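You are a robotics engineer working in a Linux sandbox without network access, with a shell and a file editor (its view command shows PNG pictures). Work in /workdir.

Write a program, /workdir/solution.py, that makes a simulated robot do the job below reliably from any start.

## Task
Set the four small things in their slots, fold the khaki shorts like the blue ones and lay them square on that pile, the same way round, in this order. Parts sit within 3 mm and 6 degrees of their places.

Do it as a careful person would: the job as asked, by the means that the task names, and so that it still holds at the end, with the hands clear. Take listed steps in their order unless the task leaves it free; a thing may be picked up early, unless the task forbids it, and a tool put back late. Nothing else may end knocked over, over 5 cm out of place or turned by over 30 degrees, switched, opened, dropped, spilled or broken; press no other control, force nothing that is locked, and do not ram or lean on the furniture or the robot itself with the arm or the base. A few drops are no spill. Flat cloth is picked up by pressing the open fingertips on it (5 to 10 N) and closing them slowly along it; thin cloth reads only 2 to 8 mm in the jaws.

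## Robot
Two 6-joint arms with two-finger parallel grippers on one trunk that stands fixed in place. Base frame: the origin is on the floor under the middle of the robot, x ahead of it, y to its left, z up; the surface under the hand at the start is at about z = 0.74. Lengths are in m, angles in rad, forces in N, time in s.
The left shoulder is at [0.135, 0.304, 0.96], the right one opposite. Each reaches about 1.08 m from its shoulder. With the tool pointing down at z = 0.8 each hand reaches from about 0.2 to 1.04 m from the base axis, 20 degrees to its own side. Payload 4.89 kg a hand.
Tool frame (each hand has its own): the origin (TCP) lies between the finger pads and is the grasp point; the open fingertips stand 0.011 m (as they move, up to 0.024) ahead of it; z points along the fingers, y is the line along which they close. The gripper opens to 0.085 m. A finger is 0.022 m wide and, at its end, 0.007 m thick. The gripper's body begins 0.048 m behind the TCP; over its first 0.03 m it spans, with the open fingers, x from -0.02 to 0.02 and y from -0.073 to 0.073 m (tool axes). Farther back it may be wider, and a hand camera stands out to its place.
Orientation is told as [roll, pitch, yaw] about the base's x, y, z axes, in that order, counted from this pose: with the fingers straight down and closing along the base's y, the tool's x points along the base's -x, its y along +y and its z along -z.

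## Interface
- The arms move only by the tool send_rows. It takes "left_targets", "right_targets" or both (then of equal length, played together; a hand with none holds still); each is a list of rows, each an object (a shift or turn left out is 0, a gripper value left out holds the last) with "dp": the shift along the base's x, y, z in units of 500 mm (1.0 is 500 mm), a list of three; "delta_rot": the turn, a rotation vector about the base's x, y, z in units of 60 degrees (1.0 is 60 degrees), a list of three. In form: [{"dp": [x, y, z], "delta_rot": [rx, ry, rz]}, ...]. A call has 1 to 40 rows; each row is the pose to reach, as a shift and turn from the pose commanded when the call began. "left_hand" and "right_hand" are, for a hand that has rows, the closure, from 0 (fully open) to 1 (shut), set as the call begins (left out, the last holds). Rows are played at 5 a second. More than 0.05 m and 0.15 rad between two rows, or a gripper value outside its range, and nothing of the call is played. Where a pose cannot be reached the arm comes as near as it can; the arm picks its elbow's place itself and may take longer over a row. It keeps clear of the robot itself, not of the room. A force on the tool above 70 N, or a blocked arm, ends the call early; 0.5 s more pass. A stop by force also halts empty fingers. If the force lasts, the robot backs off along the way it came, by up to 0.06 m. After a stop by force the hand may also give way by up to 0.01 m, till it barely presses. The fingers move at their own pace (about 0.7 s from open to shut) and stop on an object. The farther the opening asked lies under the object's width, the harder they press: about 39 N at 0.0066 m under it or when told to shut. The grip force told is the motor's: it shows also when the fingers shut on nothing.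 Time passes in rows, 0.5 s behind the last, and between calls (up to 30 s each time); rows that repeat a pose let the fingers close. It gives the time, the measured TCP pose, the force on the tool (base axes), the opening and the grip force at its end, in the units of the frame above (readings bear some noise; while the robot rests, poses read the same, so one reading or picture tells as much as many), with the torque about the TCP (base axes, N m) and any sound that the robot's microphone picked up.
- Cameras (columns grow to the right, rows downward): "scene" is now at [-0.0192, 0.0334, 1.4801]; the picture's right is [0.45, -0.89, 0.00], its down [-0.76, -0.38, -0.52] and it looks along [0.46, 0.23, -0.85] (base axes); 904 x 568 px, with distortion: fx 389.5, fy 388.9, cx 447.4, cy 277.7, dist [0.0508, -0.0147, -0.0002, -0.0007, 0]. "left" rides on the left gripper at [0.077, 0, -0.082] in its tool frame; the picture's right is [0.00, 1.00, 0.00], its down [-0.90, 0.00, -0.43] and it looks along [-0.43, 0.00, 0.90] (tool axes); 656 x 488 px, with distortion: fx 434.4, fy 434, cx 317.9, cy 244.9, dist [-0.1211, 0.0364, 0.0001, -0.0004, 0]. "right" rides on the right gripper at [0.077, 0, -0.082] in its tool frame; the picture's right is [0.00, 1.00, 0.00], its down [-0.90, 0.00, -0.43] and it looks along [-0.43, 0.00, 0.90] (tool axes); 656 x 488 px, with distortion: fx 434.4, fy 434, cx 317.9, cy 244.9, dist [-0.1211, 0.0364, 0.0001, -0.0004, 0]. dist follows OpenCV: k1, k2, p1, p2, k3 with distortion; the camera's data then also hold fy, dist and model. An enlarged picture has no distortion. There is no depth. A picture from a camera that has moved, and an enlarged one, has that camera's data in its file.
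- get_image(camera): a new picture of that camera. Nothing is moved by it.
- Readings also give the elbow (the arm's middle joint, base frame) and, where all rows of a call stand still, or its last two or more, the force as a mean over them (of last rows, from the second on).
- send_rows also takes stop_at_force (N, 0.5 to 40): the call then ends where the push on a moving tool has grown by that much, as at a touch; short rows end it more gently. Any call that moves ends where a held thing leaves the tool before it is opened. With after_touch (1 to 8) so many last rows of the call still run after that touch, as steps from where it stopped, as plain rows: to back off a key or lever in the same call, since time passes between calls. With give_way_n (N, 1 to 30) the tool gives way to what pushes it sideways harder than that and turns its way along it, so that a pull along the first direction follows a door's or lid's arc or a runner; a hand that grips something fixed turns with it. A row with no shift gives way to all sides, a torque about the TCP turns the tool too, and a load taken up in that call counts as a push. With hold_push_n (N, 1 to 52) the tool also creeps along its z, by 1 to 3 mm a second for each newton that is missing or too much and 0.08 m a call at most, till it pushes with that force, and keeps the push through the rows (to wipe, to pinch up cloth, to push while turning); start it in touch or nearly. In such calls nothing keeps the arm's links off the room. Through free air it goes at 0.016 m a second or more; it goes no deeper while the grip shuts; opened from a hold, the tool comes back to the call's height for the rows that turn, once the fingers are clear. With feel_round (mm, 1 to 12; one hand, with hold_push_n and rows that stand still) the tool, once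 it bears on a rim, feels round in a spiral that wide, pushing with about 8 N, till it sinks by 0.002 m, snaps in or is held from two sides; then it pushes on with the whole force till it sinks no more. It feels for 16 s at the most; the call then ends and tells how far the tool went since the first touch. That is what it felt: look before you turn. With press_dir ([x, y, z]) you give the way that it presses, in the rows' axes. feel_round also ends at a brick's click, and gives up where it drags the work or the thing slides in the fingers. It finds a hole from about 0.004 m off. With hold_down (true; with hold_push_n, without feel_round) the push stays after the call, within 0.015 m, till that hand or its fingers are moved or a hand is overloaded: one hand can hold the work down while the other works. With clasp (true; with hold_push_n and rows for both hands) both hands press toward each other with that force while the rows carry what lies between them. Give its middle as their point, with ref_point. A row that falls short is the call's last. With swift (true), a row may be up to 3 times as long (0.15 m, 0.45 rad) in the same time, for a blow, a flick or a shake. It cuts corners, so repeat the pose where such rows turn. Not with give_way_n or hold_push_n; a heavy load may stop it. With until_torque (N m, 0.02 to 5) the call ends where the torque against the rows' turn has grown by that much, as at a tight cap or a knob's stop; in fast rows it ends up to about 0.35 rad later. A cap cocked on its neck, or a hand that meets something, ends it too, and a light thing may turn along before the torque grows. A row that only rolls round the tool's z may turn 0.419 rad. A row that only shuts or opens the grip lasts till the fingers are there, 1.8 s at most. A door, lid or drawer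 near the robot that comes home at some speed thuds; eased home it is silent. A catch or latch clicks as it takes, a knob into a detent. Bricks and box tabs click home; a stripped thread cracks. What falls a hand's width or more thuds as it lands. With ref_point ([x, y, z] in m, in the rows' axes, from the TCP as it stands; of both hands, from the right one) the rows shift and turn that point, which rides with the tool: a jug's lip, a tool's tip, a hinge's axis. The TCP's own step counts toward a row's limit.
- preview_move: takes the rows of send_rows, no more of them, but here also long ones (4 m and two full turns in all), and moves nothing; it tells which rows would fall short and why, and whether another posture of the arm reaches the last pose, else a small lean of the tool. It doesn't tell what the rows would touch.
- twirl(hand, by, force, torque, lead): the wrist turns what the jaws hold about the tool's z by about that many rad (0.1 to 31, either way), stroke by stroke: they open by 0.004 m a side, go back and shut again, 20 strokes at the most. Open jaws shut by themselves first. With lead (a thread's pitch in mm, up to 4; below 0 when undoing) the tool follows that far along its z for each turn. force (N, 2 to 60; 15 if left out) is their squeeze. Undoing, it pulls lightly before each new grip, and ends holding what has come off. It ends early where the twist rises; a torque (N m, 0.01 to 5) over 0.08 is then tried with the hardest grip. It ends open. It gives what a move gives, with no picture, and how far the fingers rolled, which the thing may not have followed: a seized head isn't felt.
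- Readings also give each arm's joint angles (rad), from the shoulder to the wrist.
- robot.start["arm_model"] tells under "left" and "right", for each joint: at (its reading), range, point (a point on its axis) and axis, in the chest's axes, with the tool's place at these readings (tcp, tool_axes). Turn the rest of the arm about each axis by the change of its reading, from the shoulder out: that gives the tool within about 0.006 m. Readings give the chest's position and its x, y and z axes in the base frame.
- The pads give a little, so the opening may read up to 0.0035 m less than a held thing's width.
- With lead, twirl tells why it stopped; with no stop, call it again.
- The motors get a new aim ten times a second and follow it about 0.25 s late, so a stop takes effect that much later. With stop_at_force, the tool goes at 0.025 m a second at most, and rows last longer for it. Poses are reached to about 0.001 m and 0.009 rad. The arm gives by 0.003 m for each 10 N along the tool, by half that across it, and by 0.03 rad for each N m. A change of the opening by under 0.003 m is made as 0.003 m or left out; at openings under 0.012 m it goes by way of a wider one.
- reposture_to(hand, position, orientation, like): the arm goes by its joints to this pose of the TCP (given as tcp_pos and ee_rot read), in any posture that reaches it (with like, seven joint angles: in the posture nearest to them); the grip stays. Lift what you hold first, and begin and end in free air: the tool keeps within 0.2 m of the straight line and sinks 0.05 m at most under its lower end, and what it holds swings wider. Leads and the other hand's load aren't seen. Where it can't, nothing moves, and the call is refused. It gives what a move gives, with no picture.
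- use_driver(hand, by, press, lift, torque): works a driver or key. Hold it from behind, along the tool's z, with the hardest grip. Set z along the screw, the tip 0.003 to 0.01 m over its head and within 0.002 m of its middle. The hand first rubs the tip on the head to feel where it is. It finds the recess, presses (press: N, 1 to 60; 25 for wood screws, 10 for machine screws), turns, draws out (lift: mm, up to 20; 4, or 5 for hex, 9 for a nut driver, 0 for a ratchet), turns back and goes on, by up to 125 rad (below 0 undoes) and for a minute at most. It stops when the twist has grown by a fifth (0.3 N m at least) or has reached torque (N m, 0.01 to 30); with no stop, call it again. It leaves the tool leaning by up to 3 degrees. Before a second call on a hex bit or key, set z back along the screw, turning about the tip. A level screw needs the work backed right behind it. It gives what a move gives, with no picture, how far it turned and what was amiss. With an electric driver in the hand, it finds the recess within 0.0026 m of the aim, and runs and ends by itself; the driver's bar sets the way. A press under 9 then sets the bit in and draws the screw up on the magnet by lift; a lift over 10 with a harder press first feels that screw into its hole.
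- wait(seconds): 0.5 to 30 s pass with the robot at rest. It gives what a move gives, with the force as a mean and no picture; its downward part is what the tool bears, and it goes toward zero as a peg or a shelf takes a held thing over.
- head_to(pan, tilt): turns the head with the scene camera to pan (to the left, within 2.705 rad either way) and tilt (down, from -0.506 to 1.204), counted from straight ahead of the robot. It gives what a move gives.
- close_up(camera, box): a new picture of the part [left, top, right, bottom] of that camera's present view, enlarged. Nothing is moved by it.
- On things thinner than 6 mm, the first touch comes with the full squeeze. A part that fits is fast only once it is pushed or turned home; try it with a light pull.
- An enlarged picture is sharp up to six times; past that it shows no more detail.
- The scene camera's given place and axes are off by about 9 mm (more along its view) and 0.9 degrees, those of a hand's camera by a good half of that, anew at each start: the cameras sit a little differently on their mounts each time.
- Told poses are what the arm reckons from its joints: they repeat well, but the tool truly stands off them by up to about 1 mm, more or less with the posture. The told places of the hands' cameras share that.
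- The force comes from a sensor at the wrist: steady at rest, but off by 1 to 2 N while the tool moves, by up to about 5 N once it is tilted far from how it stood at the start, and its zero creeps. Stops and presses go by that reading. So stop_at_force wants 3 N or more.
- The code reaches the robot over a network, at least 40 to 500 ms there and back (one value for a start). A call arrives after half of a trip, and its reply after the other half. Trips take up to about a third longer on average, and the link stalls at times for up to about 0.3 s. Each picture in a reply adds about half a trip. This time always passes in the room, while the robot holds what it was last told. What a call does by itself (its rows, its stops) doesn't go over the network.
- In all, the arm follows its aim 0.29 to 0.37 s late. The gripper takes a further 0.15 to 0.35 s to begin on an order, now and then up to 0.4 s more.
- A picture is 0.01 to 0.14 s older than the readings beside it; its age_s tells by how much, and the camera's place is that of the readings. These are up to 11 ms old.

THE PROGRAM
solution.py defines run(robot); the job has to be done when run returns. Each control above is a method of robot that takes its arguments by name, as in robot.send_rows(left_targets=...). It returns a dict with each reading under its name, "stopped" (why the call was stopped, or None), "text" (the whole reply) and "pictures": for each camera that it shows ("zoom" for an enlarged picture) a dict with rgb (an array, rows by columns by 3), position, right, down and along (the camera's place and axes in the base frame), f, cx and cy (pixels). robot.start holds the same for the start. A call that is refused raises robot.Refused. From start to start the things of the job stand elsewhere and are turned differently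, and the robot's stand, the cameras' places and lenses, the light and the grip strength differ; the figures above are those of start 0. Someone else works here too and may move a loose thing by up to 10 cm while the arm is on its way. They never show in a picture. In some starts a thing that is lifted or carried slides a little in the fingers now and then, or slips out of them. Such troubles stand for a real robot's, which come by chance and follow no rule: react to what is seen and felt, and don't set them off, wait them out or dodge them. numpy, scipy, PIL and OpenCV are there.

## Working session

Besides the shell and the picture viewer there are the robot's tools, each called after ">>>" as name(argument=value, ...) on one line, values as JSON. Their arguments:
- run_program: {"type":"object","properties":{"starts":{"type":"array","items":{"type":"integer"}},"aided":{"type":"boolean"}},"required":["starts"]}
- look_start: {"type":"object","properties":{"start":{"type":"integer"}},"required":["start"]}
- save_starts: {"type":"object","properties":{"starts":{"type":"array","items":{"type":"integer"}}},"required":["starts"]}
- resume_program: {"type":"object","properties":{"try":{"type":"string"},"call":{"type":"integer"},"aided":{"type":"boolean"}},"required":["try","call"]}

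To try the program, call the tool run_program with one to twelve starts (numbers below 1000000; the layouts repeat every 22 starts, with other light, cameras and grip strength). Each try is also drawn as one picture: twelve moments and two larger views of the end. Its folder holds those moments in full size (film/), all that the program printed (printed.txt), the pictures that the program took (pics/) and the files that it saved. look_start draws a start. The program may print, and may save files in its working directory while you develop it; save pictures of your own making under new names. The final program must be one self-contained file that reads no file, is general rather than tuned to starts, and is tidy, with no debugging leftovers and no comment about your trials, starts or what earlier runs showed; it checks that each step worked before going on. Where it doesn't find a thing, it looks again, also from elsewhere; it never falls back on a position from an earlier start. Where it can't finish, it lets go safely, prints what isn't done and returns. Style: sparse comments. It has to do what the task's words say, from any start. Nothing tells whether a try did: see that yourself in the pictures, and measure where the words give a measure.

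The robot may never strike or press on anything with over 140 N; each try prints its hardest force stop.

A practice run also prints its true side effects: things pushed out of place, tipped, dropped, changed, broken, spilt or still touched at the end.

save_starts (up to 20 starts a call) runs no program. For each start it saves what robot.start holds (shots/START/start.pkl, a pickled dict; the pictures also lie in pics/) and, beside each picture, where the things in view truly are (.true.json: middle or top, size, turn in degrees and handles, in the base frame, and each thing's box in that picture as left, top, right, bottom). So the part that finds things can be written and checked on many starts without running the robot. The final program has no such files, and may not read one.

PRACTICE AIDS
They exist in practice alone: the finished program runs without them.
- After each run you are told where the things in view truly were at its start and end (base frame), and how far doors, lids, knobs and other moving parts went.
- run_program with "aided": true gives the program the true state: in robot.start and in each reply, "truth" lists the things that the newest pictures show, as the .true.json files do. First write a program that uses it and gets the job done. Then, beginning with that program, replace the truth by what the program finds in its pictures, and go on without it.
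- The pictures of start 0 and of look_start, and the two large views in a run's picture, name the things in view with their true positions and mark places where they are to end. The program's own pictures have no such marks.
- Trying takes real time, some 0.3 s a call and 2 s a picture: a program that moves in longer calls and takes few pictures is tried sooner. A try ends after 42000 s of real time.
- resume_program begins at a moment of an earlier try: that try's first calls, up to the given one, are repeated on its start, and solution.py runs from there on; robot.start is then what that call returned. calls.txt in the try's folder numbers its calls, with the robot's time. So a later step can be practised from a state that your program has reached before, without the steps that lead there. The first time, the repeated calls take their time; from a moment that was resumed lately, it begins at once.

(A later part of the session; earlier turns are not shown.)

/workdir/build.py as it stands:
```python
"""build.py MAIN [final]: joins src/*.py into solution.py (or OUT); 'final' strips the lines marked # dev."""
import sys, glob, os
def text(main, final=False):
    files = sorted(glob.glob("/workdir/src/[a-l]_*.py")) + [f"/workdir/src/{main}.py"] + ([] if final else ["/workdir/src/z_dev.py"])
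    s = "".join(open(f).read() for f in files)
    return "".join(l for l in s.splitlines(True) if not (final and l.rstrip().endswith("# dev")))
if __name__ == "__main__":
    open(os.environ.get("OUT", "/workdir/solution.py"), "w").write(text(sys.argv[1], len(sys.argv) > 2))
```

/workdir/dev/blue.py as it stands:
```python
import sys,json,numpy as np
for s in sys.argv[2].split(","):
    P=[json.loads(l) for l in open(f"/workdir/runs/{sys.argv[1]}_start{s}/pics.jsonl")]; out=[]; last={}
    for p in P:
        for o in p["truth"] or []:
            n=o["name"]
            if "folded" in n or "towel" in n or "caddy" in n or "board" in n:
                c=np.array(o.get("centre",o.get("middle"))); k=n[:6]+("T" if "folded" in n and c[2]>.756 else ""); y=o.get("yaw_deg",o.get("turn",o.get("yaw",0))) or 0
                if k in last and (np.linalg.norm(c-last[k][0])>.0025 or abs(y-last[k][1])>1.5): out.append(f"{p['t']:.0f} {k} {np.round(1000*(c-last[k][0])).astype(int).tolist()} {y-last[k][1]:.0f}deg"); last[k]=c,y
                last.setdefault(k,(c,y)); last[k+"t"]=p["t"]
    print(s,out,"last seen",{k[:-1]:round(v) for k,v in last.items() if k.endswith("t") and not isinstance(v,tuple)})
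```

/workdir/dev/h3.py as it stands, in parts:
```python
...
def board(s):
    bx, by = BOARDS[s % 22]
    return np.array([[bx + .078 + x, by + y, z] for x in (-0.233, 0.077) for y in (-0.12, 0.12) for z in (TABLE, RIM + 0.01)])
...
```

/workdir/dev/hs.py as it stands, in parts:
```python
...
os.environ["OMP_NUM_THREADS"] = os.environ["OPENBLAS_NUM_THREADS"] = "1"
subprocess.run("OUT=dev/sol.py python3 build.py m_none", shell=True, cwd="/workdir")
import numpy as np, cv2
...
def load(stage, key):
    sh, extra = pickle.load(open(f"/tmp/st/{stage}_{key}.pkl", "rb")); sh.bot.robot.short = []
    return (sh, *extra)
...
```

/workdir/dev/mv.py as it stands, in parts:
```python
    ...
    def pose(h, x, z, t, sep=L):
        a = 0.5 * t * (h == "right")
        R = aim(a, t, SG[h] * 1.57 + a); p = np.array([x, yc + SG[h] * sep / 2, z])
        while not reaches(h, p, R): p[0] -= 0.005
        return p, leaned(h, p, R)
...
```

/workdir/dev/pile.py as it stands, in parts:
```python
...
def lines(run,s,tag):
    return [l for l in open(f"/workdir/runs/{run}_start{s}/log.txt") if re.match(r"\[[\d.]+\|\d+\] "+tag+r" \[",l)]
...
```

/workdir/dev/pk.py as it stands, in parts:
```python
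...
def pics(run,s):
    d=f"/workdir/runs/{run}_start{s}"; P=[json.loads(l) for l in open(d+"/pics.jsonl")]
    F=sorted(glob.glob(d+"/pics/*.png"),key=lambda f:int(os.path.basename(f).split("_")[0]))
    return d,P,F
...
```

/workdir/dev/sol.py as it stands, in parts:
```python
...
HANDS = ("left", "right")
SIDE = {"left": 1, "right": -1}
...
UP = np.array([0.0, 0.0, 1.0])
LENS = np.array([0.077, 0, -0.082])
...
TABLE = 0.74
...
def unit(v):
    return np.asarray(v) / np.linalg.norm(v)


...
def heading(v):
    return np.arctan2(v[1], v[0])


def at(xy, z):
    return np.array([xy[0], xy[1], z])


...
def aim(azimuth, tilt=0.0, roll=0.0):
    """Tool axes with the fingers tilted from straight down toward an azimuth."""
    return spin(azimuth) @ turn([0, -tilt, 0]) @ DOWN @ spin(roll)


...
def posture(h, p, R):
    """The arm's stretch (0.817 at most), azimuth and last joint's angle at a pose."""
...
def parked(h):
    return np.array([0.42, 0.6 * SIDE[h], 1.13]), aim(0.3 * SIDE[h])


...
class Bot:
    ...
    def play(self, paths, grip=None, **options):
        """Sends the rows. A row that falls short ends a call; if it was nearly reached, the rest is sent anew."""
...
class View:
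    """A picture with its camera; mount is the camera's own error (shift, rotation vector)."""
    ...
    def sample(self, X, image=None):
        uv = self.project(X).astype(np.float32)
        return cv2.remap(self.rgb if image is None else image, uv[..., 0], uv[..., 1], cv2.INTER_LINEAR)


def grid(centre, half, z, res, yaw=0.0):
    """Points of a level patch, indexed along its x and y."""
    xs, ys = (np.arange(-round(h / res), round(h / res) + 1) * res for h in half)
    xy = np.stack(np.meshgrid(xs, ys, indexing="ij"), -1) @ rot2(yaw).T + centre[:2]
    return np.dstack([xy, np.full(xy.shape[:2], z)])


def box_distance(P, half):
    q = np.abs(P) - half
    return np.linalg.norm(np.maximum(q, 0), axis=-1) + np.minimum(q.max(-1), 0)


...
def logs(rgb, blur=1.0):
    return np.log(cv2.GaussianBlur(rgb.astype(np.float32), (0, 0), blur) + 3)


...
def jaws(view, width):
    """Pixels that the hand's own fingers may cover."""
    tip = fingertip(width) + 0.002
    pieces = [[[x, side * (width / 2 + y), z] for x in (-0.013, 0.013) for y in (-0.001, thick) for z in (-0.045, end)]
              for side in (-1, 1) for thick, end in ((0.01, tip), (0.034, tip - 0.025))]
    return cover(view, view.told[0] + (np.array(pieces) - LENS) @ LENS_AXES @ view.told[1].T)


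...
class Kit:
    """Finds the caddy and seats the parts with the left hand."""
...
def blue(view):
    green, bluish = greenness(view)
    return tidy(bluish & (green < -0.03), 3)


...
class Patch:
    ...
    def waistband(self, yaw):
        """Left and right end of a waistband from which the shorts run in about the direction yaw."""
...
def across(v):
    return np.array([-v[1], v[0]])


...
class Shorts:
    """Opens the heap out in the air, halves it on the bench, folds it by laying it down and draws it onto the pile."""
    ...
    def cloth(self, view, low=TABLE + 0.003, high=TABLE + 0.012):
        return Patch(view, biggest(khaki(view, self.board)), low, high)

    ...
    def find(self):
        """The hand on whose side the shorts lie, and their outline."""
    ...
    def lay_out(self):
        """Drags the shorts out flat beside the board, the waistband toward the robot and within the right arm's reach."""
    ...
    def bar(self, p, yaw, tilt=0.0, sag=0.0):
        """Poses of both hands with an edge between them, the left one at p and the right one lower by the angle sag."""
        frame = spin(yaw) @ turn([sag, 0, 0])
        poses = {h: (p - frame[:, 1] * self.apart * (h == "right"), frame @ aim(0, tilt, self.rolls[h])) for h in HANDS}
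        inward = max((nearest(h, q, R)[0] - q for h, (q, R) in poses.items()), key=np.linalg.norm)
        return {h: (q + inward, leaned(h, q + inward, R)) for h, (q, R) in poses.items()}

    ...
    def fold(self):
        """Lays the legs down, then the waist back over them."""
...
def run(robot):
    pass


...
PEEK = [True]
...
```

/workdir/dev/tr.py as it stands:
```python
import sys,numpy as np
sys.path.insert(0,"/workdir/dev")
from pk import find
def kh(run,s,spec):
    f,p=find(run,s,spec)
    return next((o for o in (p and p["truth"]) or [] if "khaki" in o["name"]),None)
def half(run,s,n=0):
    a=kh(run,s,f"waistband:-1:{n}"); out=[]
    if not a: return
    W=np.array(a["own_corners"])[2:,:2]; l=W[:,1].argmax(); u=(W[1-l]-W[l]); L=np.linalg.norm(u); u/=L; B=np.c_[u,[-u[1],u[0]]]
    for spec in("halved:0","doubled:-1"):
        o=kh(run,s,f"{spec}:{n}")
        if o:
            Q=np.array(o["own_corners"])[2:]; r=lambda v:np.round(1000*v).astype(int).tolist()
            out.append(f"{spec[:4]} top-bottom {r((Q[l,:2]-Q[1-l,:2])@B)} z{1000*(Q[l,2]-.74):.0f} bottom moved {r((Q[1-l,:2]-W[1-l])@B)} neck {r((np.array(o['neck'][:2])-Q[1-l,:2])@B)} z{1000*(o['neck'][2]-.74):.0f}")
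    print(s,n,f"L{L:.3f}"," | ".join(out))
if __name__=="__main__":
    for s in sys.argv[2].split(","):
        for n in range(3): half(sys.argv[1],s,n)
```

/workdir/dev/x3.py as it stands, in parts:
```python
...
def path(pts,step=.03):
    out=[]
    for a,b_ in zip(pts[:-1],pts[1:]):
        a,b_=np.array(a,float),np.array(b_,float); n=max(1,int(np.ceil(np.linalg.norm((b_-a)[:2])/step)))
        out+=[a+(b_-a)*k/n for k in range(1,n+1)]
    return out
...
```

View /workdir/pics/m.png

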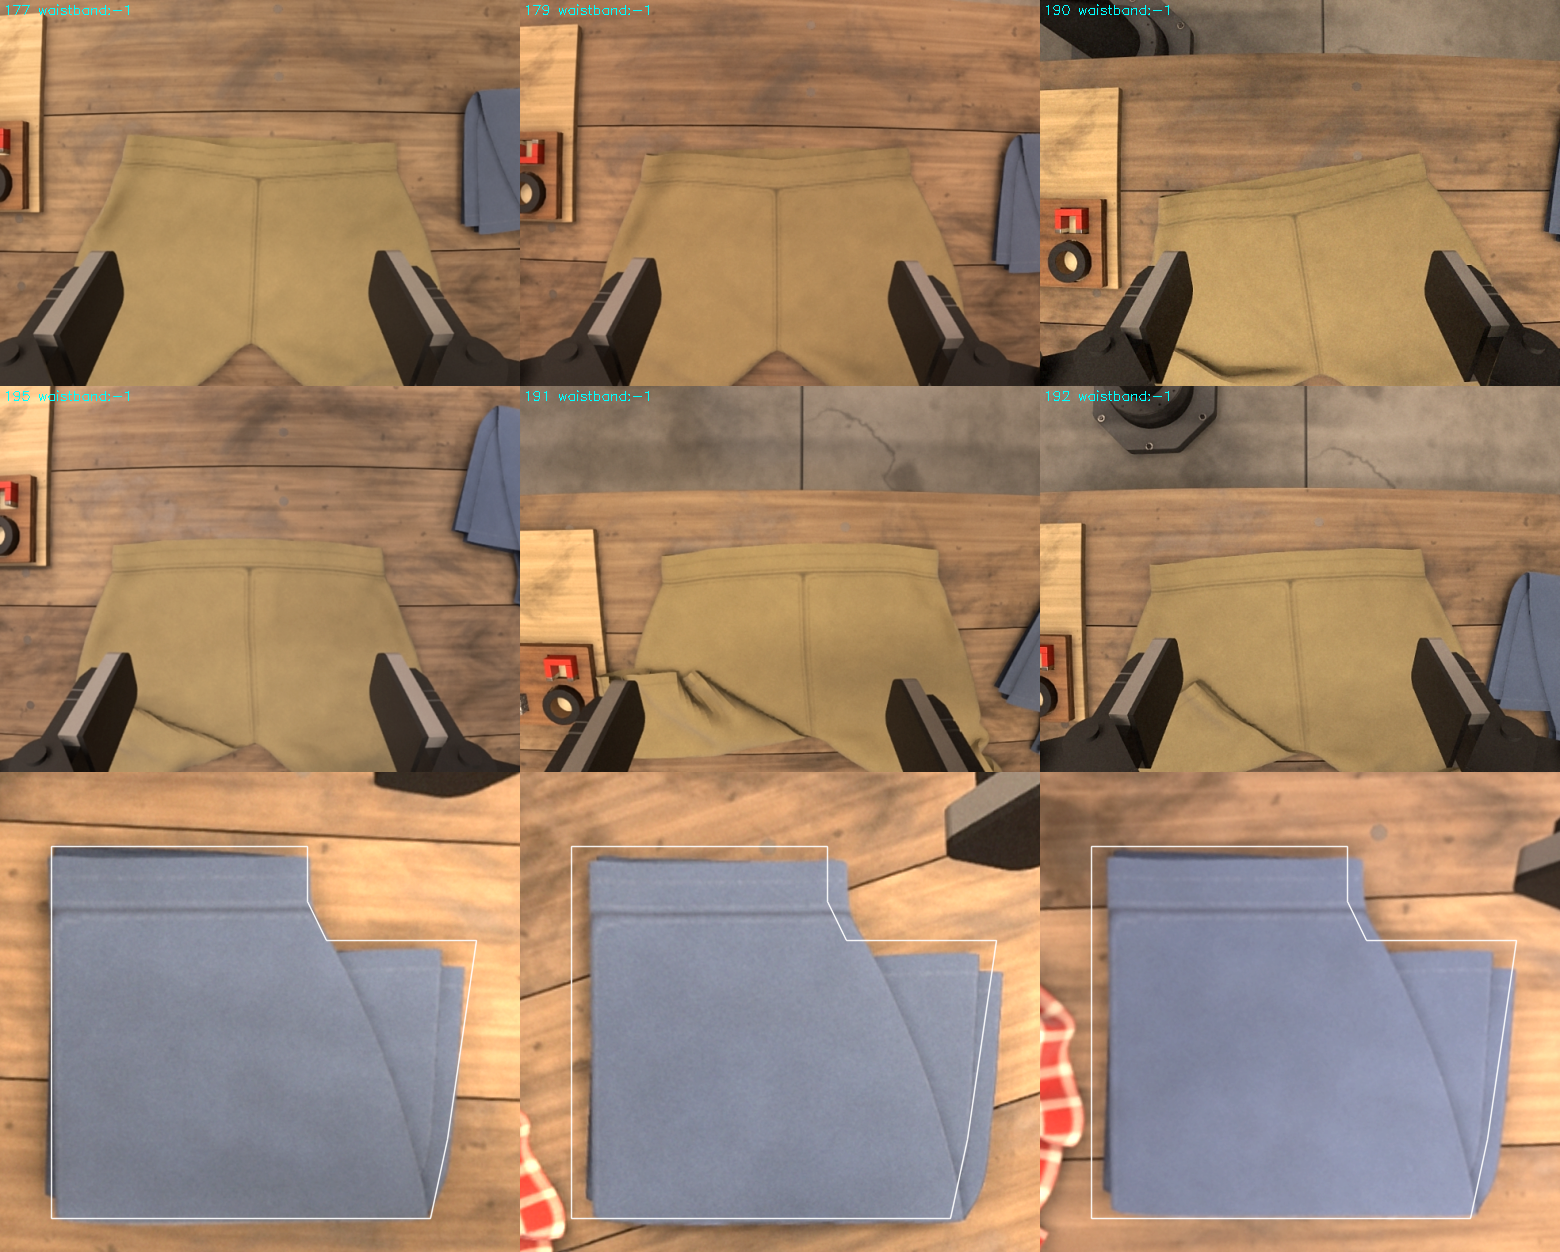

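```bash
cd /workdir
sed -n '1,/\] done/p' runs/020_start178/log.txt | sed 's/| L.*//; s/|[0-9]*\]/]/' | cut -c1-110 | tr '\n' ';' | cut -c1-3000; echo; grep -n "edge" src/d_parts.py src/c_partsee.py; cat src/d_parts.py
```

```text
[20.2] calibrated left [-0.0017, 0.0011, 0.0058, 0.0023, -0.0053, -0.0057] [0.4732, 0.1299, -0.0007] 0.0001 4 ;[20.2] edge -0.272 ;[39.1] calibrated right [-0.0012, 0.0008, -0.0014, -0.0084, -0.0052, -0.0085] [0.4724, 0.1307, -0.0001] 0.0001;[47.4] spot chalk [0.3494, 0.2407, 0.768] 0.3197999894618988 ;[47.4] spot magnet [0.3614, -0.0013, 0.768] 0.2978000044822693 ;[47.4] spot stone [0.2994, 0.1407, 0.768] 0.29100000858306885 ;[47.4] spot tape [0.2474, 0.0267, 0.768] 0.2451999932527542 ;[53.9] fit stone [0.2917, 0.1346, 0.7613] -145.8658 4.7278 0.7094 ;[53.9] plan stone [0.2917, 0.1346, 0.7852] [0.4982, 0.0849, 0.7942] 0.025 [0.0, 0.0, -1.0] [0.0, 0.0, -1.0] ;[63.0] gripped 0.025 ;[69.9] lowered [0.0001, 0.0003, -0.0013] ;[79.1] fit stone [0.4987, 0.0856, 0.7674] 90.2391 2.1848 0.66 ;[84.8] fit chalk [0.3375, 0.2556, 0.7566] 129.9465 17.8399 0.7827 ;[84.8] plan chalk [0.3417, 0.2583, 0.7838] [0.3232, 0.1226, 0.7876] 0.018 [-0.168, -0.0728, -0.9831] [0.0002, ;[93.7] gripped 0.018 ;[98.9] lowered [-0.0003, -0.0001, 0.0011] ;[107.9] fit chalk [0.3232, 0.1294, 0.7601] 89.726 1.0924 0.7529 ;[107.9] plan chalk [0.3232, 0.1294, 0.7855] [0.4413, 0.0849, 0.7945] 0.018 [0.0, 0.0, -1.0] [0.0, 0.0, -1.0] ;[116.4] gripped 0.018 ;[121.5] lowered [0.0002, 0.0003, -0.0005] ;[130.8] fit chalk [0.4416, 0.085, 0.7664] 90.3195 3.2443 0.7298 ;[136.2] fit magnet [0.3585, 0.0071, 0.7566] 101.4157 23.4485 0.5731 ;[136.2] plan magnet [0.3591, -0.002, 0.7776] [0.3232, 0.13, 0.7849] 0.04 [-0.0266, 0.397, -0.9174] [0.0, -0.0,;[145.9] gripped 0.04 ;[151.1] lowered [0.0003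, 0.0, -0.0007] ;[160.0] fit magnet [0.3231, 0.1304, 0.761] 89.0999 0.7883 0.8412 ;[160.0] plan magnet [0.3231, 0.1304, 0.7842] [0.4414, 0.1849, 0.7932] 0.04 [0.0, 0.0, -1.0] [0.0, 0.0, -1.0] ;[169.4] gripped 0.04 ;[174.4] lowered [0.0001, 0.0004, -0.0003] ;[182.9] fit magnet [0.4418, 0.1851, 0.7683] 89.418 2.3061 1.1677 ;[189.0] fit tape [0.25, 0.0285, 0.7573] 173.9789 19.4285 0.1875 ;[189.0] plan tape [0.2441, 0.0253, 0.7764] [0.3232, 0.13, 0.7817] 0.056 [0.2935, 0.1565, -0.9431] [0.0, -0.0, ;[197.7] gripped 0.056 ;[203.8] lowered [-0.0001, -0.0009, -0.0007] ;[212.2] fit tape [0.3236, 0.1293, 0.7595] 127.4589 0.2269 0.2514 ;[212.2] plan tape [0.3236, 0.1293, 0.7817] [0.4983, 0.1799, 0.7907] 0.056 [0.0, 0.0, -1.0] [0.0, 0.0, -1.0] ;[221.0] gripped 0.056 ;[226.3] lowered [-0.0002, 0.0001, -0.001] ;[234.9] fit tape [0.4984, 0.1805, 0.7681] -178.2279 0.9058 0.2658 ;[234.9] done {'chalk', 'tape', 'stone', 'magnet'} ;

src/d_parts.py:9:        self.edge = None
src/d_parts.py:30:                self.find_edge()
src/d_parts.py:40:        return slot_edges(view, place) if score > 0.6 else {}
src/d_parts.py:48:            edges = self.caddy_in(view)
src/d_parts.py:49:            if edges:
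src/d_parts.py:50:                shots.append((view, edges))
src/d_parts.py:63:        edges = slot_edges(view, known, set(PARTS) - self.done)
src/d_parts.py:64:        if edges:
src/d_parts.py:65:            self.caddy = least_squares(lambda p: 1000 * np.r_[slot_misfit(view, edges, p), 0.02 * (p - known)], known, x_scale=0.005, loss="soft_l1", f_scale=0.3).x
src/d_parts.py:66:        trace(self.bot, "relocated", self.caddy - known, list(edges))  # dev
src/d_parts.py:68:    def find_edge(self):
src/d_parts.py:69:        """The bench's front edge, along the caddy's x."""
src/d_parts.py:74:        self.edge = self.local(X[step.argmax(), 0])[0]
src/d_parts.py:75:        trace(self.bot, "edge", self.edge)  # dev
src/d_parts.py:84:        allowed = lambda xy: self.local(xy)[..., 0] > self.edge - 0.01
src/c_partsee.py:9:# weights of the log colours that make a part stand out, and how far below the part's own level its edge lies
src/c_partsee.py:53:def slot_edges(view, caddy, names=PARTS):
src/c_partsee.py:64:        edge = place((drop @ steps / drop.sum(1))[:, None])[:, 0]
src/c_partsee.py:68:            out[name] = view.sights(view.project(edge[good]))
src/c_partsee.py:72:def slot_misfit(view, edges, caddy):
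src/c_partsee.py:74:    for name, sights in edges.items():
src/c_partsee.py:82:    """The camera's mount error and the caddy's place, from (view, slot edges) pairs."""


class Kit:
    """Finds the caddy and seats the parts with the left hand."""

    def __init__(self, bot):
        self.bot = bot
        self.caddy = None
        self.edge = None
        self.lying = {}
        self.failed = []
        self.done, self.felt = set(), set()

    def world(self, xy, z):
        return at(self.caddy[:2] + rot2(self.caddy[2]) @ xy, z)

    def local(self, xy):
        return (xy[..., :2] - self.caddy[:2]) @ rot2(self.caddy[2])

    def in_caddy(self, p):
        return box_distance(self.local(p), np.array([0.062, 0.095])) < 0

    def survey(self):
        b = self.bot
        b.move({h: parked(h) for h in HANDS}, grip={h: 0.085 for h in HANDS}, **FAST)
        for pan, tilt in ((0.15, 0.85), (-0.3, 0.9), (0.5, 0.8), (0.0, 0.55), (0.0, 1.15)):
            b.call("head_to", pan=pan, tilt=tilt)
            self.caddy, score = find_caddy(b.look("scene"), [0.7, 0.1], (0.55, 0.6), np.arange(-np.pi, np.pi, 0.12), 0.003)
            if score > 0.62 and self.calibrate("left"):
                self.find_edge()
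                for h in HANDS:
                    b.go(h, b.shifted(h, 0.05 * UP), parked(h), **FAST)
                    if h == "left":
                        self.calibrate("right")
                return
        raise Trouble("the caddy wasn't found")

    def caddy_in(self, view):
        place, score = find_caddy(view, self.caddy, (0.15, 0.17), self.caddy[2] + np.arange(-0.12, 0.13, 0.03), 0.0012)
        return slot_edges(view, place) if score > 0.6 else {}

    def calibrate(self, h):
        """Measures how the hand's camera sits on its mount, from views of the empty slots."""
        b, shots = self.bot, []
        for offset, distance, swivel, slant in (((0, 0), 0.24, -1.2, 0.35), ((0, 0), 0.24, 1.2, 0.35), ((0.03, 0), 0.36, 0, 0.1), ((-0.14, 0), 0.4, 0.4 * SIDE[h], 0)):
            b.go(h, eye(h, self.world(offset, RIM), distance, swivel, slant), **FAST)
            view = b.look(h)
            edges = self.caddy_in(view)
            if edges:
                shots.append((view, edges))
        if len(shots) < 3:
            return False
        mount, caddy, error = calibrate(shots, self.caddy)
        trace(b, "calibrated", h, mount, caddy, error, len(shots))  # dev
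        if error < 0.0005:
            b.mount[h], self.caddy = mount, caddy if h == "left" else self.caddy
        return error < 0.0005

    def relocate(self):
        """Measures the caddy's place anew by its empty slots."""
        self.bot.go("left", eye("left", at(self.caddy, RIM), 0.24, 0.4, 0.2), **FAST)
        view, known = self.bot.look("left"), self.caddy
        edges = slot_edges(view, known, set(PARTS) - self.done)
        if edges:
            self.caddy = least_squares(lambda p: 1000 * np.r_[slot_misfit(view, edges, p), 0.02 * (p - known)], known, x_scale=0.005, loss="soft_l1", f_scale=0.3).x
        trace(self.bot, "relocated", self.caddy - known, list(edges))  # dev

    def find_edge(self):
        """The bench's front edge, along the caddy's x."""
        view = self.bot.look("left")
        X = grid(self.world([-0.27, 0], 0), (0.07, 0.26), TABLE, 0.001, self.caddy[2])
        top = view.sample(X, logs(view.rgb) @ np.float32([3, 0.5, -3]))[:, abs(self.local(X[0])[:, 1]) > 0.12]
        step = np.median(cv2.filter2D(top, -1, np.sign(np.arange(-12.0, 13))[:, None]), axis=1)
        self.edge = self.local(X[step.argmax(), 0])[0]
        trace(self.bot, "edge", self.edge)  # dev

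    def slot(self, name):
        size, middle = PARTS[name]
        return self.world(middle, FLOOR + size[2] / 2), spin(self.caddy[2] + np.pi / 2)

    def search(self, names):
        """Looks over the bench till each named part has been seen."""
        b, names = self.bot, sorted(names)
        allowed = lambda xy: self.local(xy)[..., 0] > self.edge - 0.01
        for offset, distance, swivel in (((-0.12, 0), 0.4, 0.4), ((-0.1, 0.12), 0.36, -0.5), ((-0.1, -0.14), 0.36, 1.1), ((0.05, 0), 0.5, 0)):
            b.go("left", eye("left", self.world(offset, BOARD), distance, swivel, 0), grip=0.085, **FAST)
            view = b.look("left")
            for name in list(names):
                near, score = spot(view, name, allowed)
                seen = score > 0.09 and outline(view, name, near)
                trace(b, "spot", name, near, score)  # dev
                if seen:
                    self.lying[name] = near, view.plane(cv2.findNonZero(np.uint8(seen[0]))[::5, 0], near[2])[:, :2]
                    names.remove(name)
            if not names:
                break
        return not names

    def inspect(self, name, near, twist=0.0):
        """Pose of a part from two close views, with its z as far up as its shape allows."""
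        views = []
        for swivel, slant in ((0.9, 0.4), (-0.3, 0.5)):
            self.bot.go("left", eye("left", near, 0.2, swivel + twist, slant), grip=0.085, **FAST)
            views.append(self.bot.look("left"))
        fit = fit_part(name, views, near, RIM if self.in_caddy(near) else 0)
        trace(self.bot, "fit", name, *((fit[0], np.degrees(heading(fit[1][:, 0])), np.degrees(np.arccos(abs(fit[1][2, 2]))), fit[2]) if fit else ()))  # dev
        if fit is None or fit[2] > 2.5 or not (FLOOR + 0.002 if self.in_caddy(fit[0]) else TABLE) < fit[0][2] < RIM + 0.03:
            return None
        p, R, _ = fit
        R = max((R @ turn([a, 0, 0]) for a in np.arange(0, 2 * np.pi, np.pi / 2 if name == "chalk" else np.pi)), key=lambda Q: Q[2, 2])
        return p, R

    def seated(self, name, p, R):
        """A part that was felt to sink into its slot need only be seen there."""
        goal, Q = self.slot(name)
        off = np.linalg.norm((p - goal)[:2])
        square = (name == "tape" or abs(R[:, 0] @ Q[:, 1]) < 0.1) and R[2, 2] > np.cos(0.11)
        return off < 0.006 if name in self.felt else square and off < 0.003 and p[2] < goal[2] - 0.001

    def ground(self, P, name):
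        """Height of what stands under each point, leaving out the named part."""
        xy = self.local(P)
        z = np.where(box_distance(xy + [0.078, 0], np.array([0.145, 0.11])) < 0.003, BOARD, TABLE)
        z = np.where(box_distance(xy, np.array([0.062, 0.095])) < 0.003, RIM, z)
        for other, (_, points) in self.lying.items():
            if other != name:
                z = np.where(np.linalg.norm(P[:, None, :2] - points, axis=2).min(1) < 0.004, RIM + 0.015, z)
        return z

    def grips(self, name, p, R, size, swivels, tilts):
        """Ways to take a box by its top: (cost, TCP, tool axes, width)."""
        for a, tilt in product(swivels, tilts):
            Q = R @ spin(a) @ DOWN @ turn([0, tilt, 0])
            width = size[0] if abs(np.sin(a)) > 0.7 else size[1]
            tip = p + R[:, 2] * (0.0085 + 0.011 * abs(np.sin(tilt)) - size[2] / 2)
            corners = tip + np.array([[x, side * (width / 2 + y), 0] for x in (-0.011, 0, 0.011) for side in (-1, 1) for y in (0.003, 0.009, 0.015)]) @ Q.T
            lack = max(0, (self.ground(corners, name) + 0.0015 - corners[:, 2]).max())
            tcp = tip + lack * R[:, 2] / R[2, 2] - fingertip(width) * Q[:, 2]
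            tried = sum(np.linalg.norm(tcp - q) < 0.01 and angle(Q, R_) < 0.14 for q, R_ in self.failed)
            if lack < size[2] - 0.013 and reaches("left", tcp + 0.05 * UP, Q):
                yield 2 * abs(tilt) + 10 * width + 300 * lack + 0.2 * abs(posture("left", tcp, Q)[2]) + tried, tcp, Q, width

    def spare_place(self, name):
        spots = [self.world([x, y], BOARD) for x in (-0.15, -0.135, -0.165, -0.12, -0.18) for y in (0, 0.02, -0.02, 0.04, -0.04, 0.06, -0.06)]
        others = np.vstack([points for other, (_, points) in self.lying.items() if other != name] + [self.caddy[None, :2]])
        return max(spots, key=lambda p: min(0.07, np.linalg.norm(others - p[:2], axis=1).min()))

    def plan(self, name, p, R):
        """Grip and release for the part's next move: to its slot if it lies flat, else flat onto the board."""
        size = np.array(PARTS[name][0])
        halves, twelfths = np.array([0, np.pi]), np.arange(12) * np.pi / 6
        swivels = {"tape": twelfths, "magnet": halves + np.pi / 2}.get(name, twelfths[::3])
        spare, (slot, square) = self.spare_place(name) + UP * size[2] / 2, self.slot(name)
        jobs = []
        if R[2, 2] < np.cos(0.95):
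            R = max((R @ turn([a, 0, 0]) for a in (-np.pi / 2, np.pi / 2)), key=lambda Q: Q[2, 2])
            goals = [(spare + 0.003 * UP, spin(a) @ turn([over, 0, 0])) for a in twelfths for over in (-1.25, 1.25)]
            jobs.append((self.grips(name, p, R, size[[0, 2, 1]], halves + np.pi / 2, [-0.35]), goals))
        else:
            if R[2, 2] > np.cos(0.14) and not self.in_caddy(p):
                R = spin(heading(R[:, 0]))
                p = at(p, min((z + size[2] / 2 for z in (TABLE, BOARD)), key=lambda z: abs(z - p[2])))
                goals = [(slot, square @ spin(a)) for a in (twelfths if name == "tape" else halves)]
                jobs.append((self.grips(name, p, R, size, swivels, [0, -0.15, -0.3, -0.42]), goals))
            jobs.append((self.grips(name, p, R, size, swivels, [0, -0.3, 0.3, -0.55, 0.55]), [(spare, square @ spin(a)) for a in halves]))
        for grips, goals in jobs:
            options = []
            for (cost, tcp, Q, width), (goal, G) in product(grips, goals):
                end = goal + G @ R.T @ (tcp - p), G @ R.T @ Q
                if min(Q[2, 0], end[1][2, 0]) > -0.45 and reaches("left", end[0] + 0.03 * UP, end[1]):
                    options.append((cost + 0.2 * abs(posture("left", *end)[2]), (tcp, Q), end, width, goal))
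            for _, start, end, width, goal in sorted(options, key=lambda option: option[0])[:30]:
                if self.bot.clear("left", *start) and self.bot.clear("left", *end):
                    return start, end, width, goal
        return None

    def lower(self, p, R):
        """Sets the held part down. Where it bears on a slot's rim, it is tried a little to each side."""
        b, h = self.bot, "left"
        for i, (along, across) in enumerate(((0, 0), (1.4, 0), (-1.4, 0), (0, 1.2), (0, -1.2), (2.6, 0), (-2.6, 0), (0, 0))):
            q = p + 0.001 * (along * unit(at(R[:, 0], 0)) + across * R[:, 1])
            if i:
                b.go(h, b.shifted(h, 0.003 * UP), (q + 0.01 * UP, R))
            b.go(h, (q - 0.002 * UP, R), step=0.0025, stop_at_force=4)
            trace(b, "lowered", b.measured(h)[0] - p)  # dev
            if not self.in_caddy(p) or b.measured(h)[0][2] - p[2] < 0.0035:
                return True
        return False

    def shift(self, start, end, width):
        """Takes a part at one pose of the hand and sets it down at another. Returns whether it arrived, and went all the way down."""
        b, h, carried = self.bot, "left", False
        above = lambda pose, by: (pose[0] + by * UP, pose[1])
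        before = lambda by: (start[0] - by * start[1][:, 2], start[1])
        b.go(h, above(before(0.03), 0.04), before(0.022), grip=min(0.085, width + 0.016), **FAST)
        if not b.go(h, start, stop_at_force=8):
            b.jaw(h, width - 0.006, rest=1)
            trace(b, "gripped", width)  # dev
            if abs(b.width(h) - width + 0.0015) < 0.003:
                cruise = max(start[0][2], end[0][2]) + 0.03
                slipped = b.go(h, (at(start[0], cruise), start[1]), (at(end[0], cruise), end[1]), above(end, 0.012), swing=0.25, rest=1)
                carried = not slipped and b.width(h) > width - 0.005
        down = carried and self.lower(*end) and b.width(h) > width - 0.005
        if not carried:
            self.failed.append(start)
        b.jaw(h, min(0.085, width + 0.012))
        b.go(h, b.shifted(h, 0.04 * UP - 0.01 * b.pose[h][1][:, 2]), rows=2)
        return carried, down

    def settle(self, name, near):
        nudged = False
        for attempt in range(10):
            pose = None
            for twist in ((0, 0.6), (0.5, -0.5), (-0.5, 0))[attempt // 2 % 3]:
                pose = pose or (None if near is None else self.inspect(name, near, twist))
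            if pose is None:
                self.lying.pop(name, None)
                self.search(set(PARTS) - self.done)
                near = self.lying.get(name, [None])[0]
                continue
            self.lying[name] = pose[0], (pose[0] + grid([0, 0], np.array(PARTS[name][0][:2]) / 2, 0, 0.004).reshape(-1, 3) @ pose[1].T)[:, :2]
            if self.seated(name, *pose):
                self.done.add(name)
                return
            if nudged and not self.in_caddy(pose[0]):
                self.relocate()
            plan = self.plan(name, *pose)
            trace(self.bot, "plan", name, *((plan[0][0], plan[1][0], plan[2], plan[0][1][:, 2], plan[1][1][:, 2]) if plan else ()))  # dev
            near = pose[0] + 0.005 * UP
            if plan:
                nudged |= self.in_caddy(pose[0])
                carried, down = self.shift(*plan[:3])
                (self.felt.add if down else self.felt.discard)(name)
                near = plan[3] + 0.005 * UP if carried else None

    def seat_all(self):
        """Seats the parts, those in the middle of the board first."""
        guess = lambda name: self.lying.get(name, [None])[0]
        for _ in range(2):
            todo = [name for name in PARTS if name not in self.done]
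            if todo:
                self.search(todo)
            for name in sorted(todo, key=lambda name: 1 if guess(name) is None else np.linalg.norm(self.local(guess(name)) + [0.13, 0])):
                self.settle(name, guess(name))

    def verify(self):
        """Looks whether the seated parts are still in their slots; the caddy may have been nudged."""
        poses = {name: self.inspect(name, self.slot(name)[0]) or self.inspect(name, self.slot(name)[0], 0.6) for name in sorted(self.done)}
        shifts = [pose[0] - self.slot(name)[0] for name, pose in poses.items() if pose]
        if len(shifts) > 2:
            self.caddy = self.caddy + at(np.median(shifts, 0), 0)
        self.done = {name for name, pose in poses.items() if pose and self.seated(name, *pose)}
```

```bash
cd /workdir; grep -h "\] edge " runs/0{14,15,18,20}_*/log.txt | awk '{print $3}' | sort | uniq -c | tr '\n' ' '; cat src/b_vision.py | sed -n 1,79p; cat > /tmp/q.py <<'E'
import sys,re,json,numpy as np,cv2
sys.path.insert(0,"/workdir/dev")
from pk import pics
ims=[]
for s in ("188","191","176"):
    d,P,F=pics("020",s); F=F[len(F)-len(P):]
    t=float(next(l for l in open(d+"/log.txt") if "] edge " in l)[1:].split("|")[0]); i=sum(p["t"]<=t+.051 for p in P)-1
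    ims.append(cv2.resize(cv2.imread(F[i]),(500,372)))
cv2.imwrite("/workdir/pics/m.png",np.hstack(ims))
E
python3 /tmp/q.py
```

```text
      1 -0.27       7 -0.271      35 -0.272       1 -0.273       1 -0.333 

# ---------------------------------------------------------------- pictures

class View:
    """A picture with its camera; mount is the camera's own error (shift, rotation vector)."""

    def __init__(self, pic, mount=np.zeros(6)):
        self.rgb = np.ascontiguousarray(pic["rgb"])
        self.K = np.array([[pic["f"], 0, pic["cx"]], [0, pic.get("fy", pic["f"]), pic["cy"]], [0, 0, 1.0]])
        self.dist = np.array(pic.get("dist", np.zeros(5)), float)
        self.told = np.array(pic["position"], float), Rot.from_matrix(np.c_[pic["right"], pic["down"], pic["along"]]).as_matrix()
        self.hidden = np.zeros(self.rgb.shape[:2], bool)
        self.seat(mount)

    def seat(self, mount):
        self.pos, self.R = self.told[0] + self.told[1] @ mount[:3], self.told[1] @ turn(mount[3:])
        return self

    def project(self, X):
        V = (np.asarray(X, float) - self.pos) @ self.R
        xy = V[..., :2] / np.maximum(V[..., 2:], 1e-3)
        r2 = np.minimum((xy ** 2).sum(-1, keepdims=True), 2.5)
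        return xy * (1 + self.dist[0] * r2 + self.dist[1] * r2 ** 2) * self.K.diagonal()[:2] + self.K[:2, 2]

    def sights(self, px):
        xy = cv2.undistortPoints(np.asarray(px, float).reshape(-1, 1, 2), self.K, self.dist)[:, 0]
        d = np.c_[xy, np.ones(len(xy))]
        return d / np.linalg.norm(d, axis=1, keepdims=True)

    def rays(self, px):
        return self.sights(px) @ self.R.T

    def plane(self, px, z):
        d = self.rays(px)
        return self.pos + d * ((z - self.pos[2]) / d[:, 2])[:, None]

    def sample(self, X, image=None):
        uv = self.project(X).astype(np.float32)
        return cv2.remap(self.rgb if image is None else image, uv[..., 0], uv[..., 1], cv2.INTER_LINEAR)


def grid(centre, half, z, res, yaw=0.0):
    """Points of a level patch, indexed along its x and y."""
    xs, ys = (np.arange(-round(h / res), round(h / res) + 1) * res for h in half)
    xy = np.stack(np.meshgrid(xs, ys, indexing="ij"), -1) @ rot2(yaw).T + centre[:2]
    return np.dstack([xy, np.full(xy.shape[:2], z)])


def box_distance(P, half):
    q = np.abs(P) - half
    return np.linalg.norm(np.maximum(q, 0), axis=-1) + np.minimum(q.max(-1), 0)


def grey(rgb):
    return rgb.astype(np.float32) @ np.float32([0.2, 0.5, 0.3])


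def logs(rgb, blur=1.0):
    return np.log(cv2.GaussianBlur(rgb.astype(np.float32), (0, 0), blur) + 3)


def disc(radius):
    return cv2.getStructuringElement(cv2.MORPH_ELLIPSE, (2 * radius + 1,) * 2)


def cover(view, pieces):
    drawn = np.zeros(view.rgb.shape[:2], np.uint8)
    for piece in pieces:
        cv2.fillConvexPoly(drawn, cv2.convexHull(view.project(piece).round().astype(np.int32)), 1)
    return drawn > 0


def jaws(view, width):
    """Pixels that the hand's own fingers may cover."""
    tip = fingertip(width) + 0.002
    pieces = [[[x, side * (width / 2 + y), z] for x in (-0.013, 0.013) for y in (-0.001, thick) for z in (-0.045, end)]
              for side in (-1, 1) for thick, end in ((0.01, tip), (0.034, tip - 0.025))]
    return cover(view, view.told[0] + (np.array(pieces) - LENS) @ LENS_AXES @ view.told[1].T)
```

View /workdir/pics/m.png

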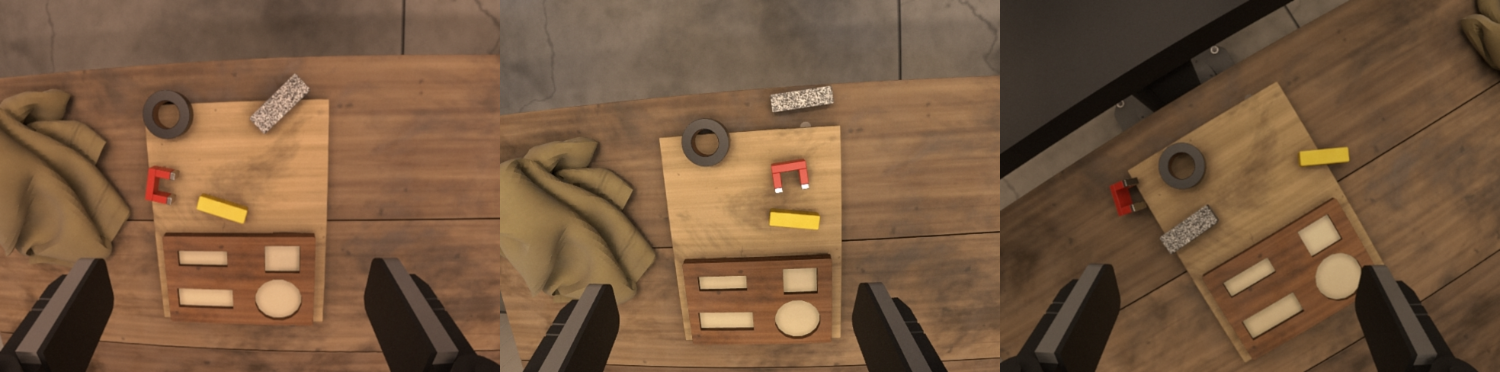

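```bash
cd /workdir; cat > dev/wrist.py <<'E'
"""lowest arm parts along every commanded path (dry run, no physics)"""
import sys,os,subprocess,numpy as np
subprocess.run("OUT=dev/sol.py python3 build.py m_none", shell=True, cwd="/workdir"); sys.path.insert(0,"/workdir/dev")
import sol; from sol import *
sol.PEEK[0]=False
M=dict(L0=(.395,.03),L1=(.495,.03),L2=(.395,.13),L3=(.445,.18),L6=(.495,.08),L7=(.445,.08),L10=(.495,.13),L14=(.495,.23),L4=(.795,.13),L5=(.745,.08),L12=(.845,.08))
def parts(h,p,R):
    w=p-.242*R[:,2]; az=posture(h,p,R)[1]; lat=np.array([-np.sin(az),np.cos(az),0]); axis=unit(np.cross(R[:,2],lat)); w1=w-.1*axis
    return dict(w2=w,w1=w1,fore=w1-SIDE[h]*-.134*lat,cam=p+R@LENS)
class FB(Bot):
    def __init__(s): s.pose={h:parked(h) for h in HANDS}; s.log=[]; s.state={}
    def play(s,paths,grip=None,**o):
        for h,P in paths.items(): s.log+=[(h,*q) for q in P]; s.pose[h]=P[-1]
    def width(s,h): return .004
    def preview(s,*a): return ""
class FK:
    edge=-.272
    def __init__(s,m): s.m=np.array(m)
    def world(s,xy,z): return at(s.m+[.078,0]+xy,z)
def report(name,b,m):
    out=[]
    for h in HANDS:
        rows=[(k,q,p) for hh,p,R in b.log if hh==h for k,q in parts(h,p,R).items() if k!="cam"]
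        if not rows: continue
        k,q,p=min(rows,key=lambda r:r[1][2]+(9 if r[1][0]<m[0]-.194-.05 else 0)); near=[r for r in rows if box_distance(r[1][:2]-m,np.array([.145,.11]))<.05]
        out.append(f"{h[0]} {k} {1000*(q[2]-.74):.0f} at {(q[:2]-m).round(2)} tcp {p.round(2)}"+(f" over board {1000*(min(r[1][2] for r in near)-.74):.0f}" if near else ""))
    print(name," | ".join(out)); b.log=[]
if __name__=="__main__":
  for name,m in M.items():
    b=FB(); sh=Shorts(b,FK(m)); m=np.array(m)
    b.pose={h:(sh.top+[-.04,.31*SIDE[h],-.09],aim(0,.9,1.57*SIDE[h])) for h in HANDS}; sh.lay_out(); report(name+" lay ",b,m)
    if len(sys.argv)>1:
        sh.rolls={"left":1.57,"right":-1.57}; sh.apart=.152; b.pose=sh.bar(np.array([.6,.36,1.29]),0); sh.fold(); report(name+" fold",b,m)
E
python3 dev/wrist.py 1; grep "STOPPED" runs/020_start190/log.txt | cut -c150-420
```

```text
L0 lay  l w1 113 at [0.26 0.66] tcp [0.91 0.73 0.8 ] | r w1 107 at [ 0.29 -0.  ] tcp [0.91 0.15 0.8 ] over board 277
L0 fold l w2 278 at [0.47 0.19] tcp [0.87 0.22 0.78] | r w2 277 at [0.36 0.09] tcp [0.76 0.12 0.78] over board 452
L1 lay  l w1 113 at [0.16 0.66] tcp [0.91 0.73 0.8 ] | r w1 107 at [ 0.19 -0.  ] tcp [0.91 0.15 0.8 ] over board 107
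L1 fold l w1 236 at [0.32 0.18] tcp [0.99 0.2  0.78] over board 619 | r w1 239 at [0.22 0.  ] tcp [0.87 0.11 0.78] over board 356
L2 lay  l w1 116 at [0.24 0.65] tcp [0.88 0.83 0.8 ] | r w1 107 at [ 0.26 -0.01] tcp [0.88 0.25 0.8 ] over board 260
L2 fold l w2 277 at [0.47 0.19] tcp [0.87 0.32 0.78] over board 756 | r w1 256 at [ 0.25 -0.  ] tcp [0.77 0.21 0.78] over board 379
L3 lay  l w1 119 at [0.15 0.65] tcp [0.84 0.88 0.8 ] over board 876 | r w1 107 at [ 0.16 -0.01] tcp [0.83 0.3  0.8 ] over board 107
L3 fold l w1 258 at [0.4  0.06] tcp [0.99 0.24 0.78] over board 595 | r w1 232 at [ 0.25 -0.1 ] tcp [0.85 0.16 0.78] over board 359
L6 lay  l w1 114 at [0.16 0.66] tcp [0.91 0.78 0.8 ] | r w1 107 at [ 0.19 -0.  ] tcp [0.91 0.2  0.8 ] over board 107
L6 fold l w1 248 at [0.34 0.17] tcp [1.   0.24 0.78] over board 645 | r w1 218 at [ 0.19 -0.01] tcp [0.86 0.17 0.78] over board 218
L7 lay  l w1 114 at [0.21 0.66] tcp [0.91 0.78 0.8 ] | r w1 107 at [ 0.24 -0.  ] tcp [0.91 0.2  0.8 ] over board 209
L7 fold l w1 271 at [0.4  0.16] tcp [0.96 0.23 0.78] over board 691 | r w1 251 at [0.24 0.  ] tcp [0.82 0.16 0.78] over board 356
L10 lay  l w1 116 at [0.14 0.65] tcp [0.88 0.83 0.8 ] | r w1 107 at [ 0.16 -0.01] tcp [0.88 0.25 0.8 ] over board 107
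L10 fold l w1 236 at [0.33 0.12] tcp [1.01 0.25 0.78] over board 643 | r w1 203 at [ 0.2  -0.06] tcp [0.87 0.17 0.78] over board 272
L14 lay  l w1 123 at [0.06 0.64] tcp [0.8  0.93 0.8 ] over board 876 | r w1 97 at [ 0.06 -0.02] tcp [0.77 0.35 0.8 ] over board 97
L14 fold l w2 278 at [ 0.24 -0.15] tcp [0.74 0.08 0.78] over board 278 | r w2 278 at [ 0.24 -0.3 ] tcp [ 0.74 -0.08  0.78] over board 763
L4 lay  l w1 95 at [-0.02  0.66] tcp [1.03 0.83 0.8 ] | r w1 96 at [-0.14 -0.01] tcp [0.88 0.25 0.8 ] over board 96
L4 fold l w1 237 at [-0.05 -0.09] tcp [ 0.91 -0.02  0.79] over board 237 | r w1 275 at [ 0.03 -0.32] tcp [ 0.94 -0.18  0.78]
L5 lay  l w1 113 at [-0.02  0.66] tcp [0.98 0.78 0.8 ] | r w1 107 at [-0.06 -0.  ] tcp [0.91 0.2  0.8 ] over board 107
L5 fold l w1 254 at [-0.01 -0.09] tcp [ 0.87 -0.07  0.78] over board 254 | r w2 277 at [ 0.08 -0.3 ] tcp [ 0.83 -0.22  0.78] over board 757
L12 lay  l w1 112 at [-0.05  0.67] tcp [1.05 0.78 0.8 ] | r w1 96 at [-0.15 -0.  ] tcp [0.92 0.2  0.8 ] over board 96
L12 fold l w1 149 at [-0.12 -0.06] tcp [ 0.95 -0.07  0.79] over board 149 | r w1 258 at [-0.   -0.31] tcp [ 0.99 -0.22  0.78]
 L [0.806, 0.923, 0.803] [-0.9, -0.2, 0.8] 0.0024 R [0.767, 0.356, 0.806] [2.8, -3.0, -2.2] 0.0024 stopped in row 22 (right hand): the arm was blocked (forearm on something outside); the co
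```

```bash
cd /workdir; cat > dev/real.py <<'E'
"""View objects from saved pictures"""
import sys,os,re,json,subprocess,numpy as np,cv2
subprocess.run("OUT=dev/sol.py python3 build.py m_none", shell=True, cwd="/workdir"); sys.path.insert(0,"/workdir/dev")
import sol; from sol import *
from pk import find,pics
from pile import lines,vec
def mk(f,p):
    c=json.load(open(f[:-4]+".json")); c["rgb"]=cv2.imread(f)[...,::-1]; v=View(c,np.array(p["mount"]))
    if p["cam"] in HANDS: v.hidden=jaws(v,p[p["cam"]+"_width"])
    return v
def view(run,s,spec):
    f,p=find(run,s,spec); return mk(f,p) if f else None
MID={0:(.395,.03),1:(.495,.03),2:(.395,.13),9:(.395,.13),13:(.395,.13),3:(.445,.18),21:(.445,.18),4:(.795,.13),5:(.745,.08),16:(.745,.08),6:(.495,.08),17:(.495,.08),10:(.495,.13),18:(.495,.13),12:(.845,.08),15:(.845,.08),14:(.495,.23)}
def shorts(s):
    m=np.array(MID.get(int(s)%22,(.445,.08))); k=Kit(None); k.caddy=np.array([m[0]+.078,m[1],0]); k.edge=-.272; return Shorts(None,k)
def sheet(ims,cols):
    ims=list(ims)+[ims[0]*0]*(-len(ims)%cols); cv2.imwrite("/workdir/pics/m.png",np.vstack([np.hstack(ims[i:i+cols]) for i in range(0,len(ims),cols)]))
E
cat > /tmp/q.py <<'E'
import sys; sys.path.insert(0,"/workdir/dev")
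from real import *
def dip(view,patch,left,right):
    u=unit(right-left); v=across(u); mid=(left+right)/2
    X=grid(mid+0.045*v,(0.04,0.17),TABLE+0.005,0.001,heading(v))
    light=view.sample(X,logs(view.rgb,0.7)[...,1])
    ridge=cv2.GaussianBlur(light,(0,0),sigmaX=6,sigmaY=4)-cv2.GaussianBlur(light,(0,0),sigmaX=6,sigmaY=1)
    seam=0.03+0.001*ridge[25:70].argmax(0)
    d=(patch.points-mid)@np.c_[u,v]; d=d[(abs(d[:,0])<0.17)&(d[:,1]<0.03)]
    side=np.linspace(0.17,-0.17,len(seam)); depth=seam-np.polyval(np.polyfit(d[:,0],d[:,1],2),side)
    return np.median(depth[abs(side)<0.05]),np.median(depth[abs(side)>0.13]),ridge
ims=[]
for run,ss in (("020","176,177,178,179,186,181,190,195,180,188,191,192"),("015","154,155,156,157,158,159,160,163,164,166,168,169")):
  for s in ss.split(","):
    for n,l in enumerate(lines(run,s,"waistband")):
        w=view(run,s,f"waistband:-1:{n}"); patch=shorts(s).cloth(w,TABLE+.002,TABLE+.005); left,right,e=patch.waistband(0)
        if left is None or right is None: continue
        a,b,r=dip(w,patch,left,right); print(s,n,round(1000*a,1),round(1000*b,1),round(1000*(a-b),1),round(e,4)); im=cv2.cvtColor(np.uint8(np.clip(128-r*1500,0,255)),cv2.COLOR_GRAY2BGR); cv2.putText(im,s,(3,14),0,.45,(255,255,0),1); ims.append(im)
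sheet(ims,4)
E
python3 /tmp/q.py | tr '\n' ';'
```

```text
176 0 51.3 39.5 11.7 0.0039;177 0 52.3 38.9 13.4 0.004;178 0 52.5 40.2 12.3 0.0034;179 0 53.0 41.3 11.7 0.0038;186 0 55.8 41.1 14.7 0.0037;181 0 56.3 41.8 14.4 0.0037;190 0 54.7 41.0 13.7 0.0051;195 0 38.0 38.0 -0.0 0.0039;180 0 38.5 37.5 1.0 0.0072;188 0 39.1 38.0 1.1 0.004;191 0 39.6 38.4 1.1 0.0045;192 0 38.7 37.8 0.9 0.0045;154 0 51.0 38.5 12.5 0.0033;154 1 52.6 39.8 12.9 0.0032;155 0 51.9 38.9 13.0 0.0045;160 0 49.7 40.2 9.5 0.004;163 0 37.3 37.7 -0.4 0.004;164 0 52.8 41.1 11.7 0.0037;169 0 39.6 37.6 2.0 0.0044;
```

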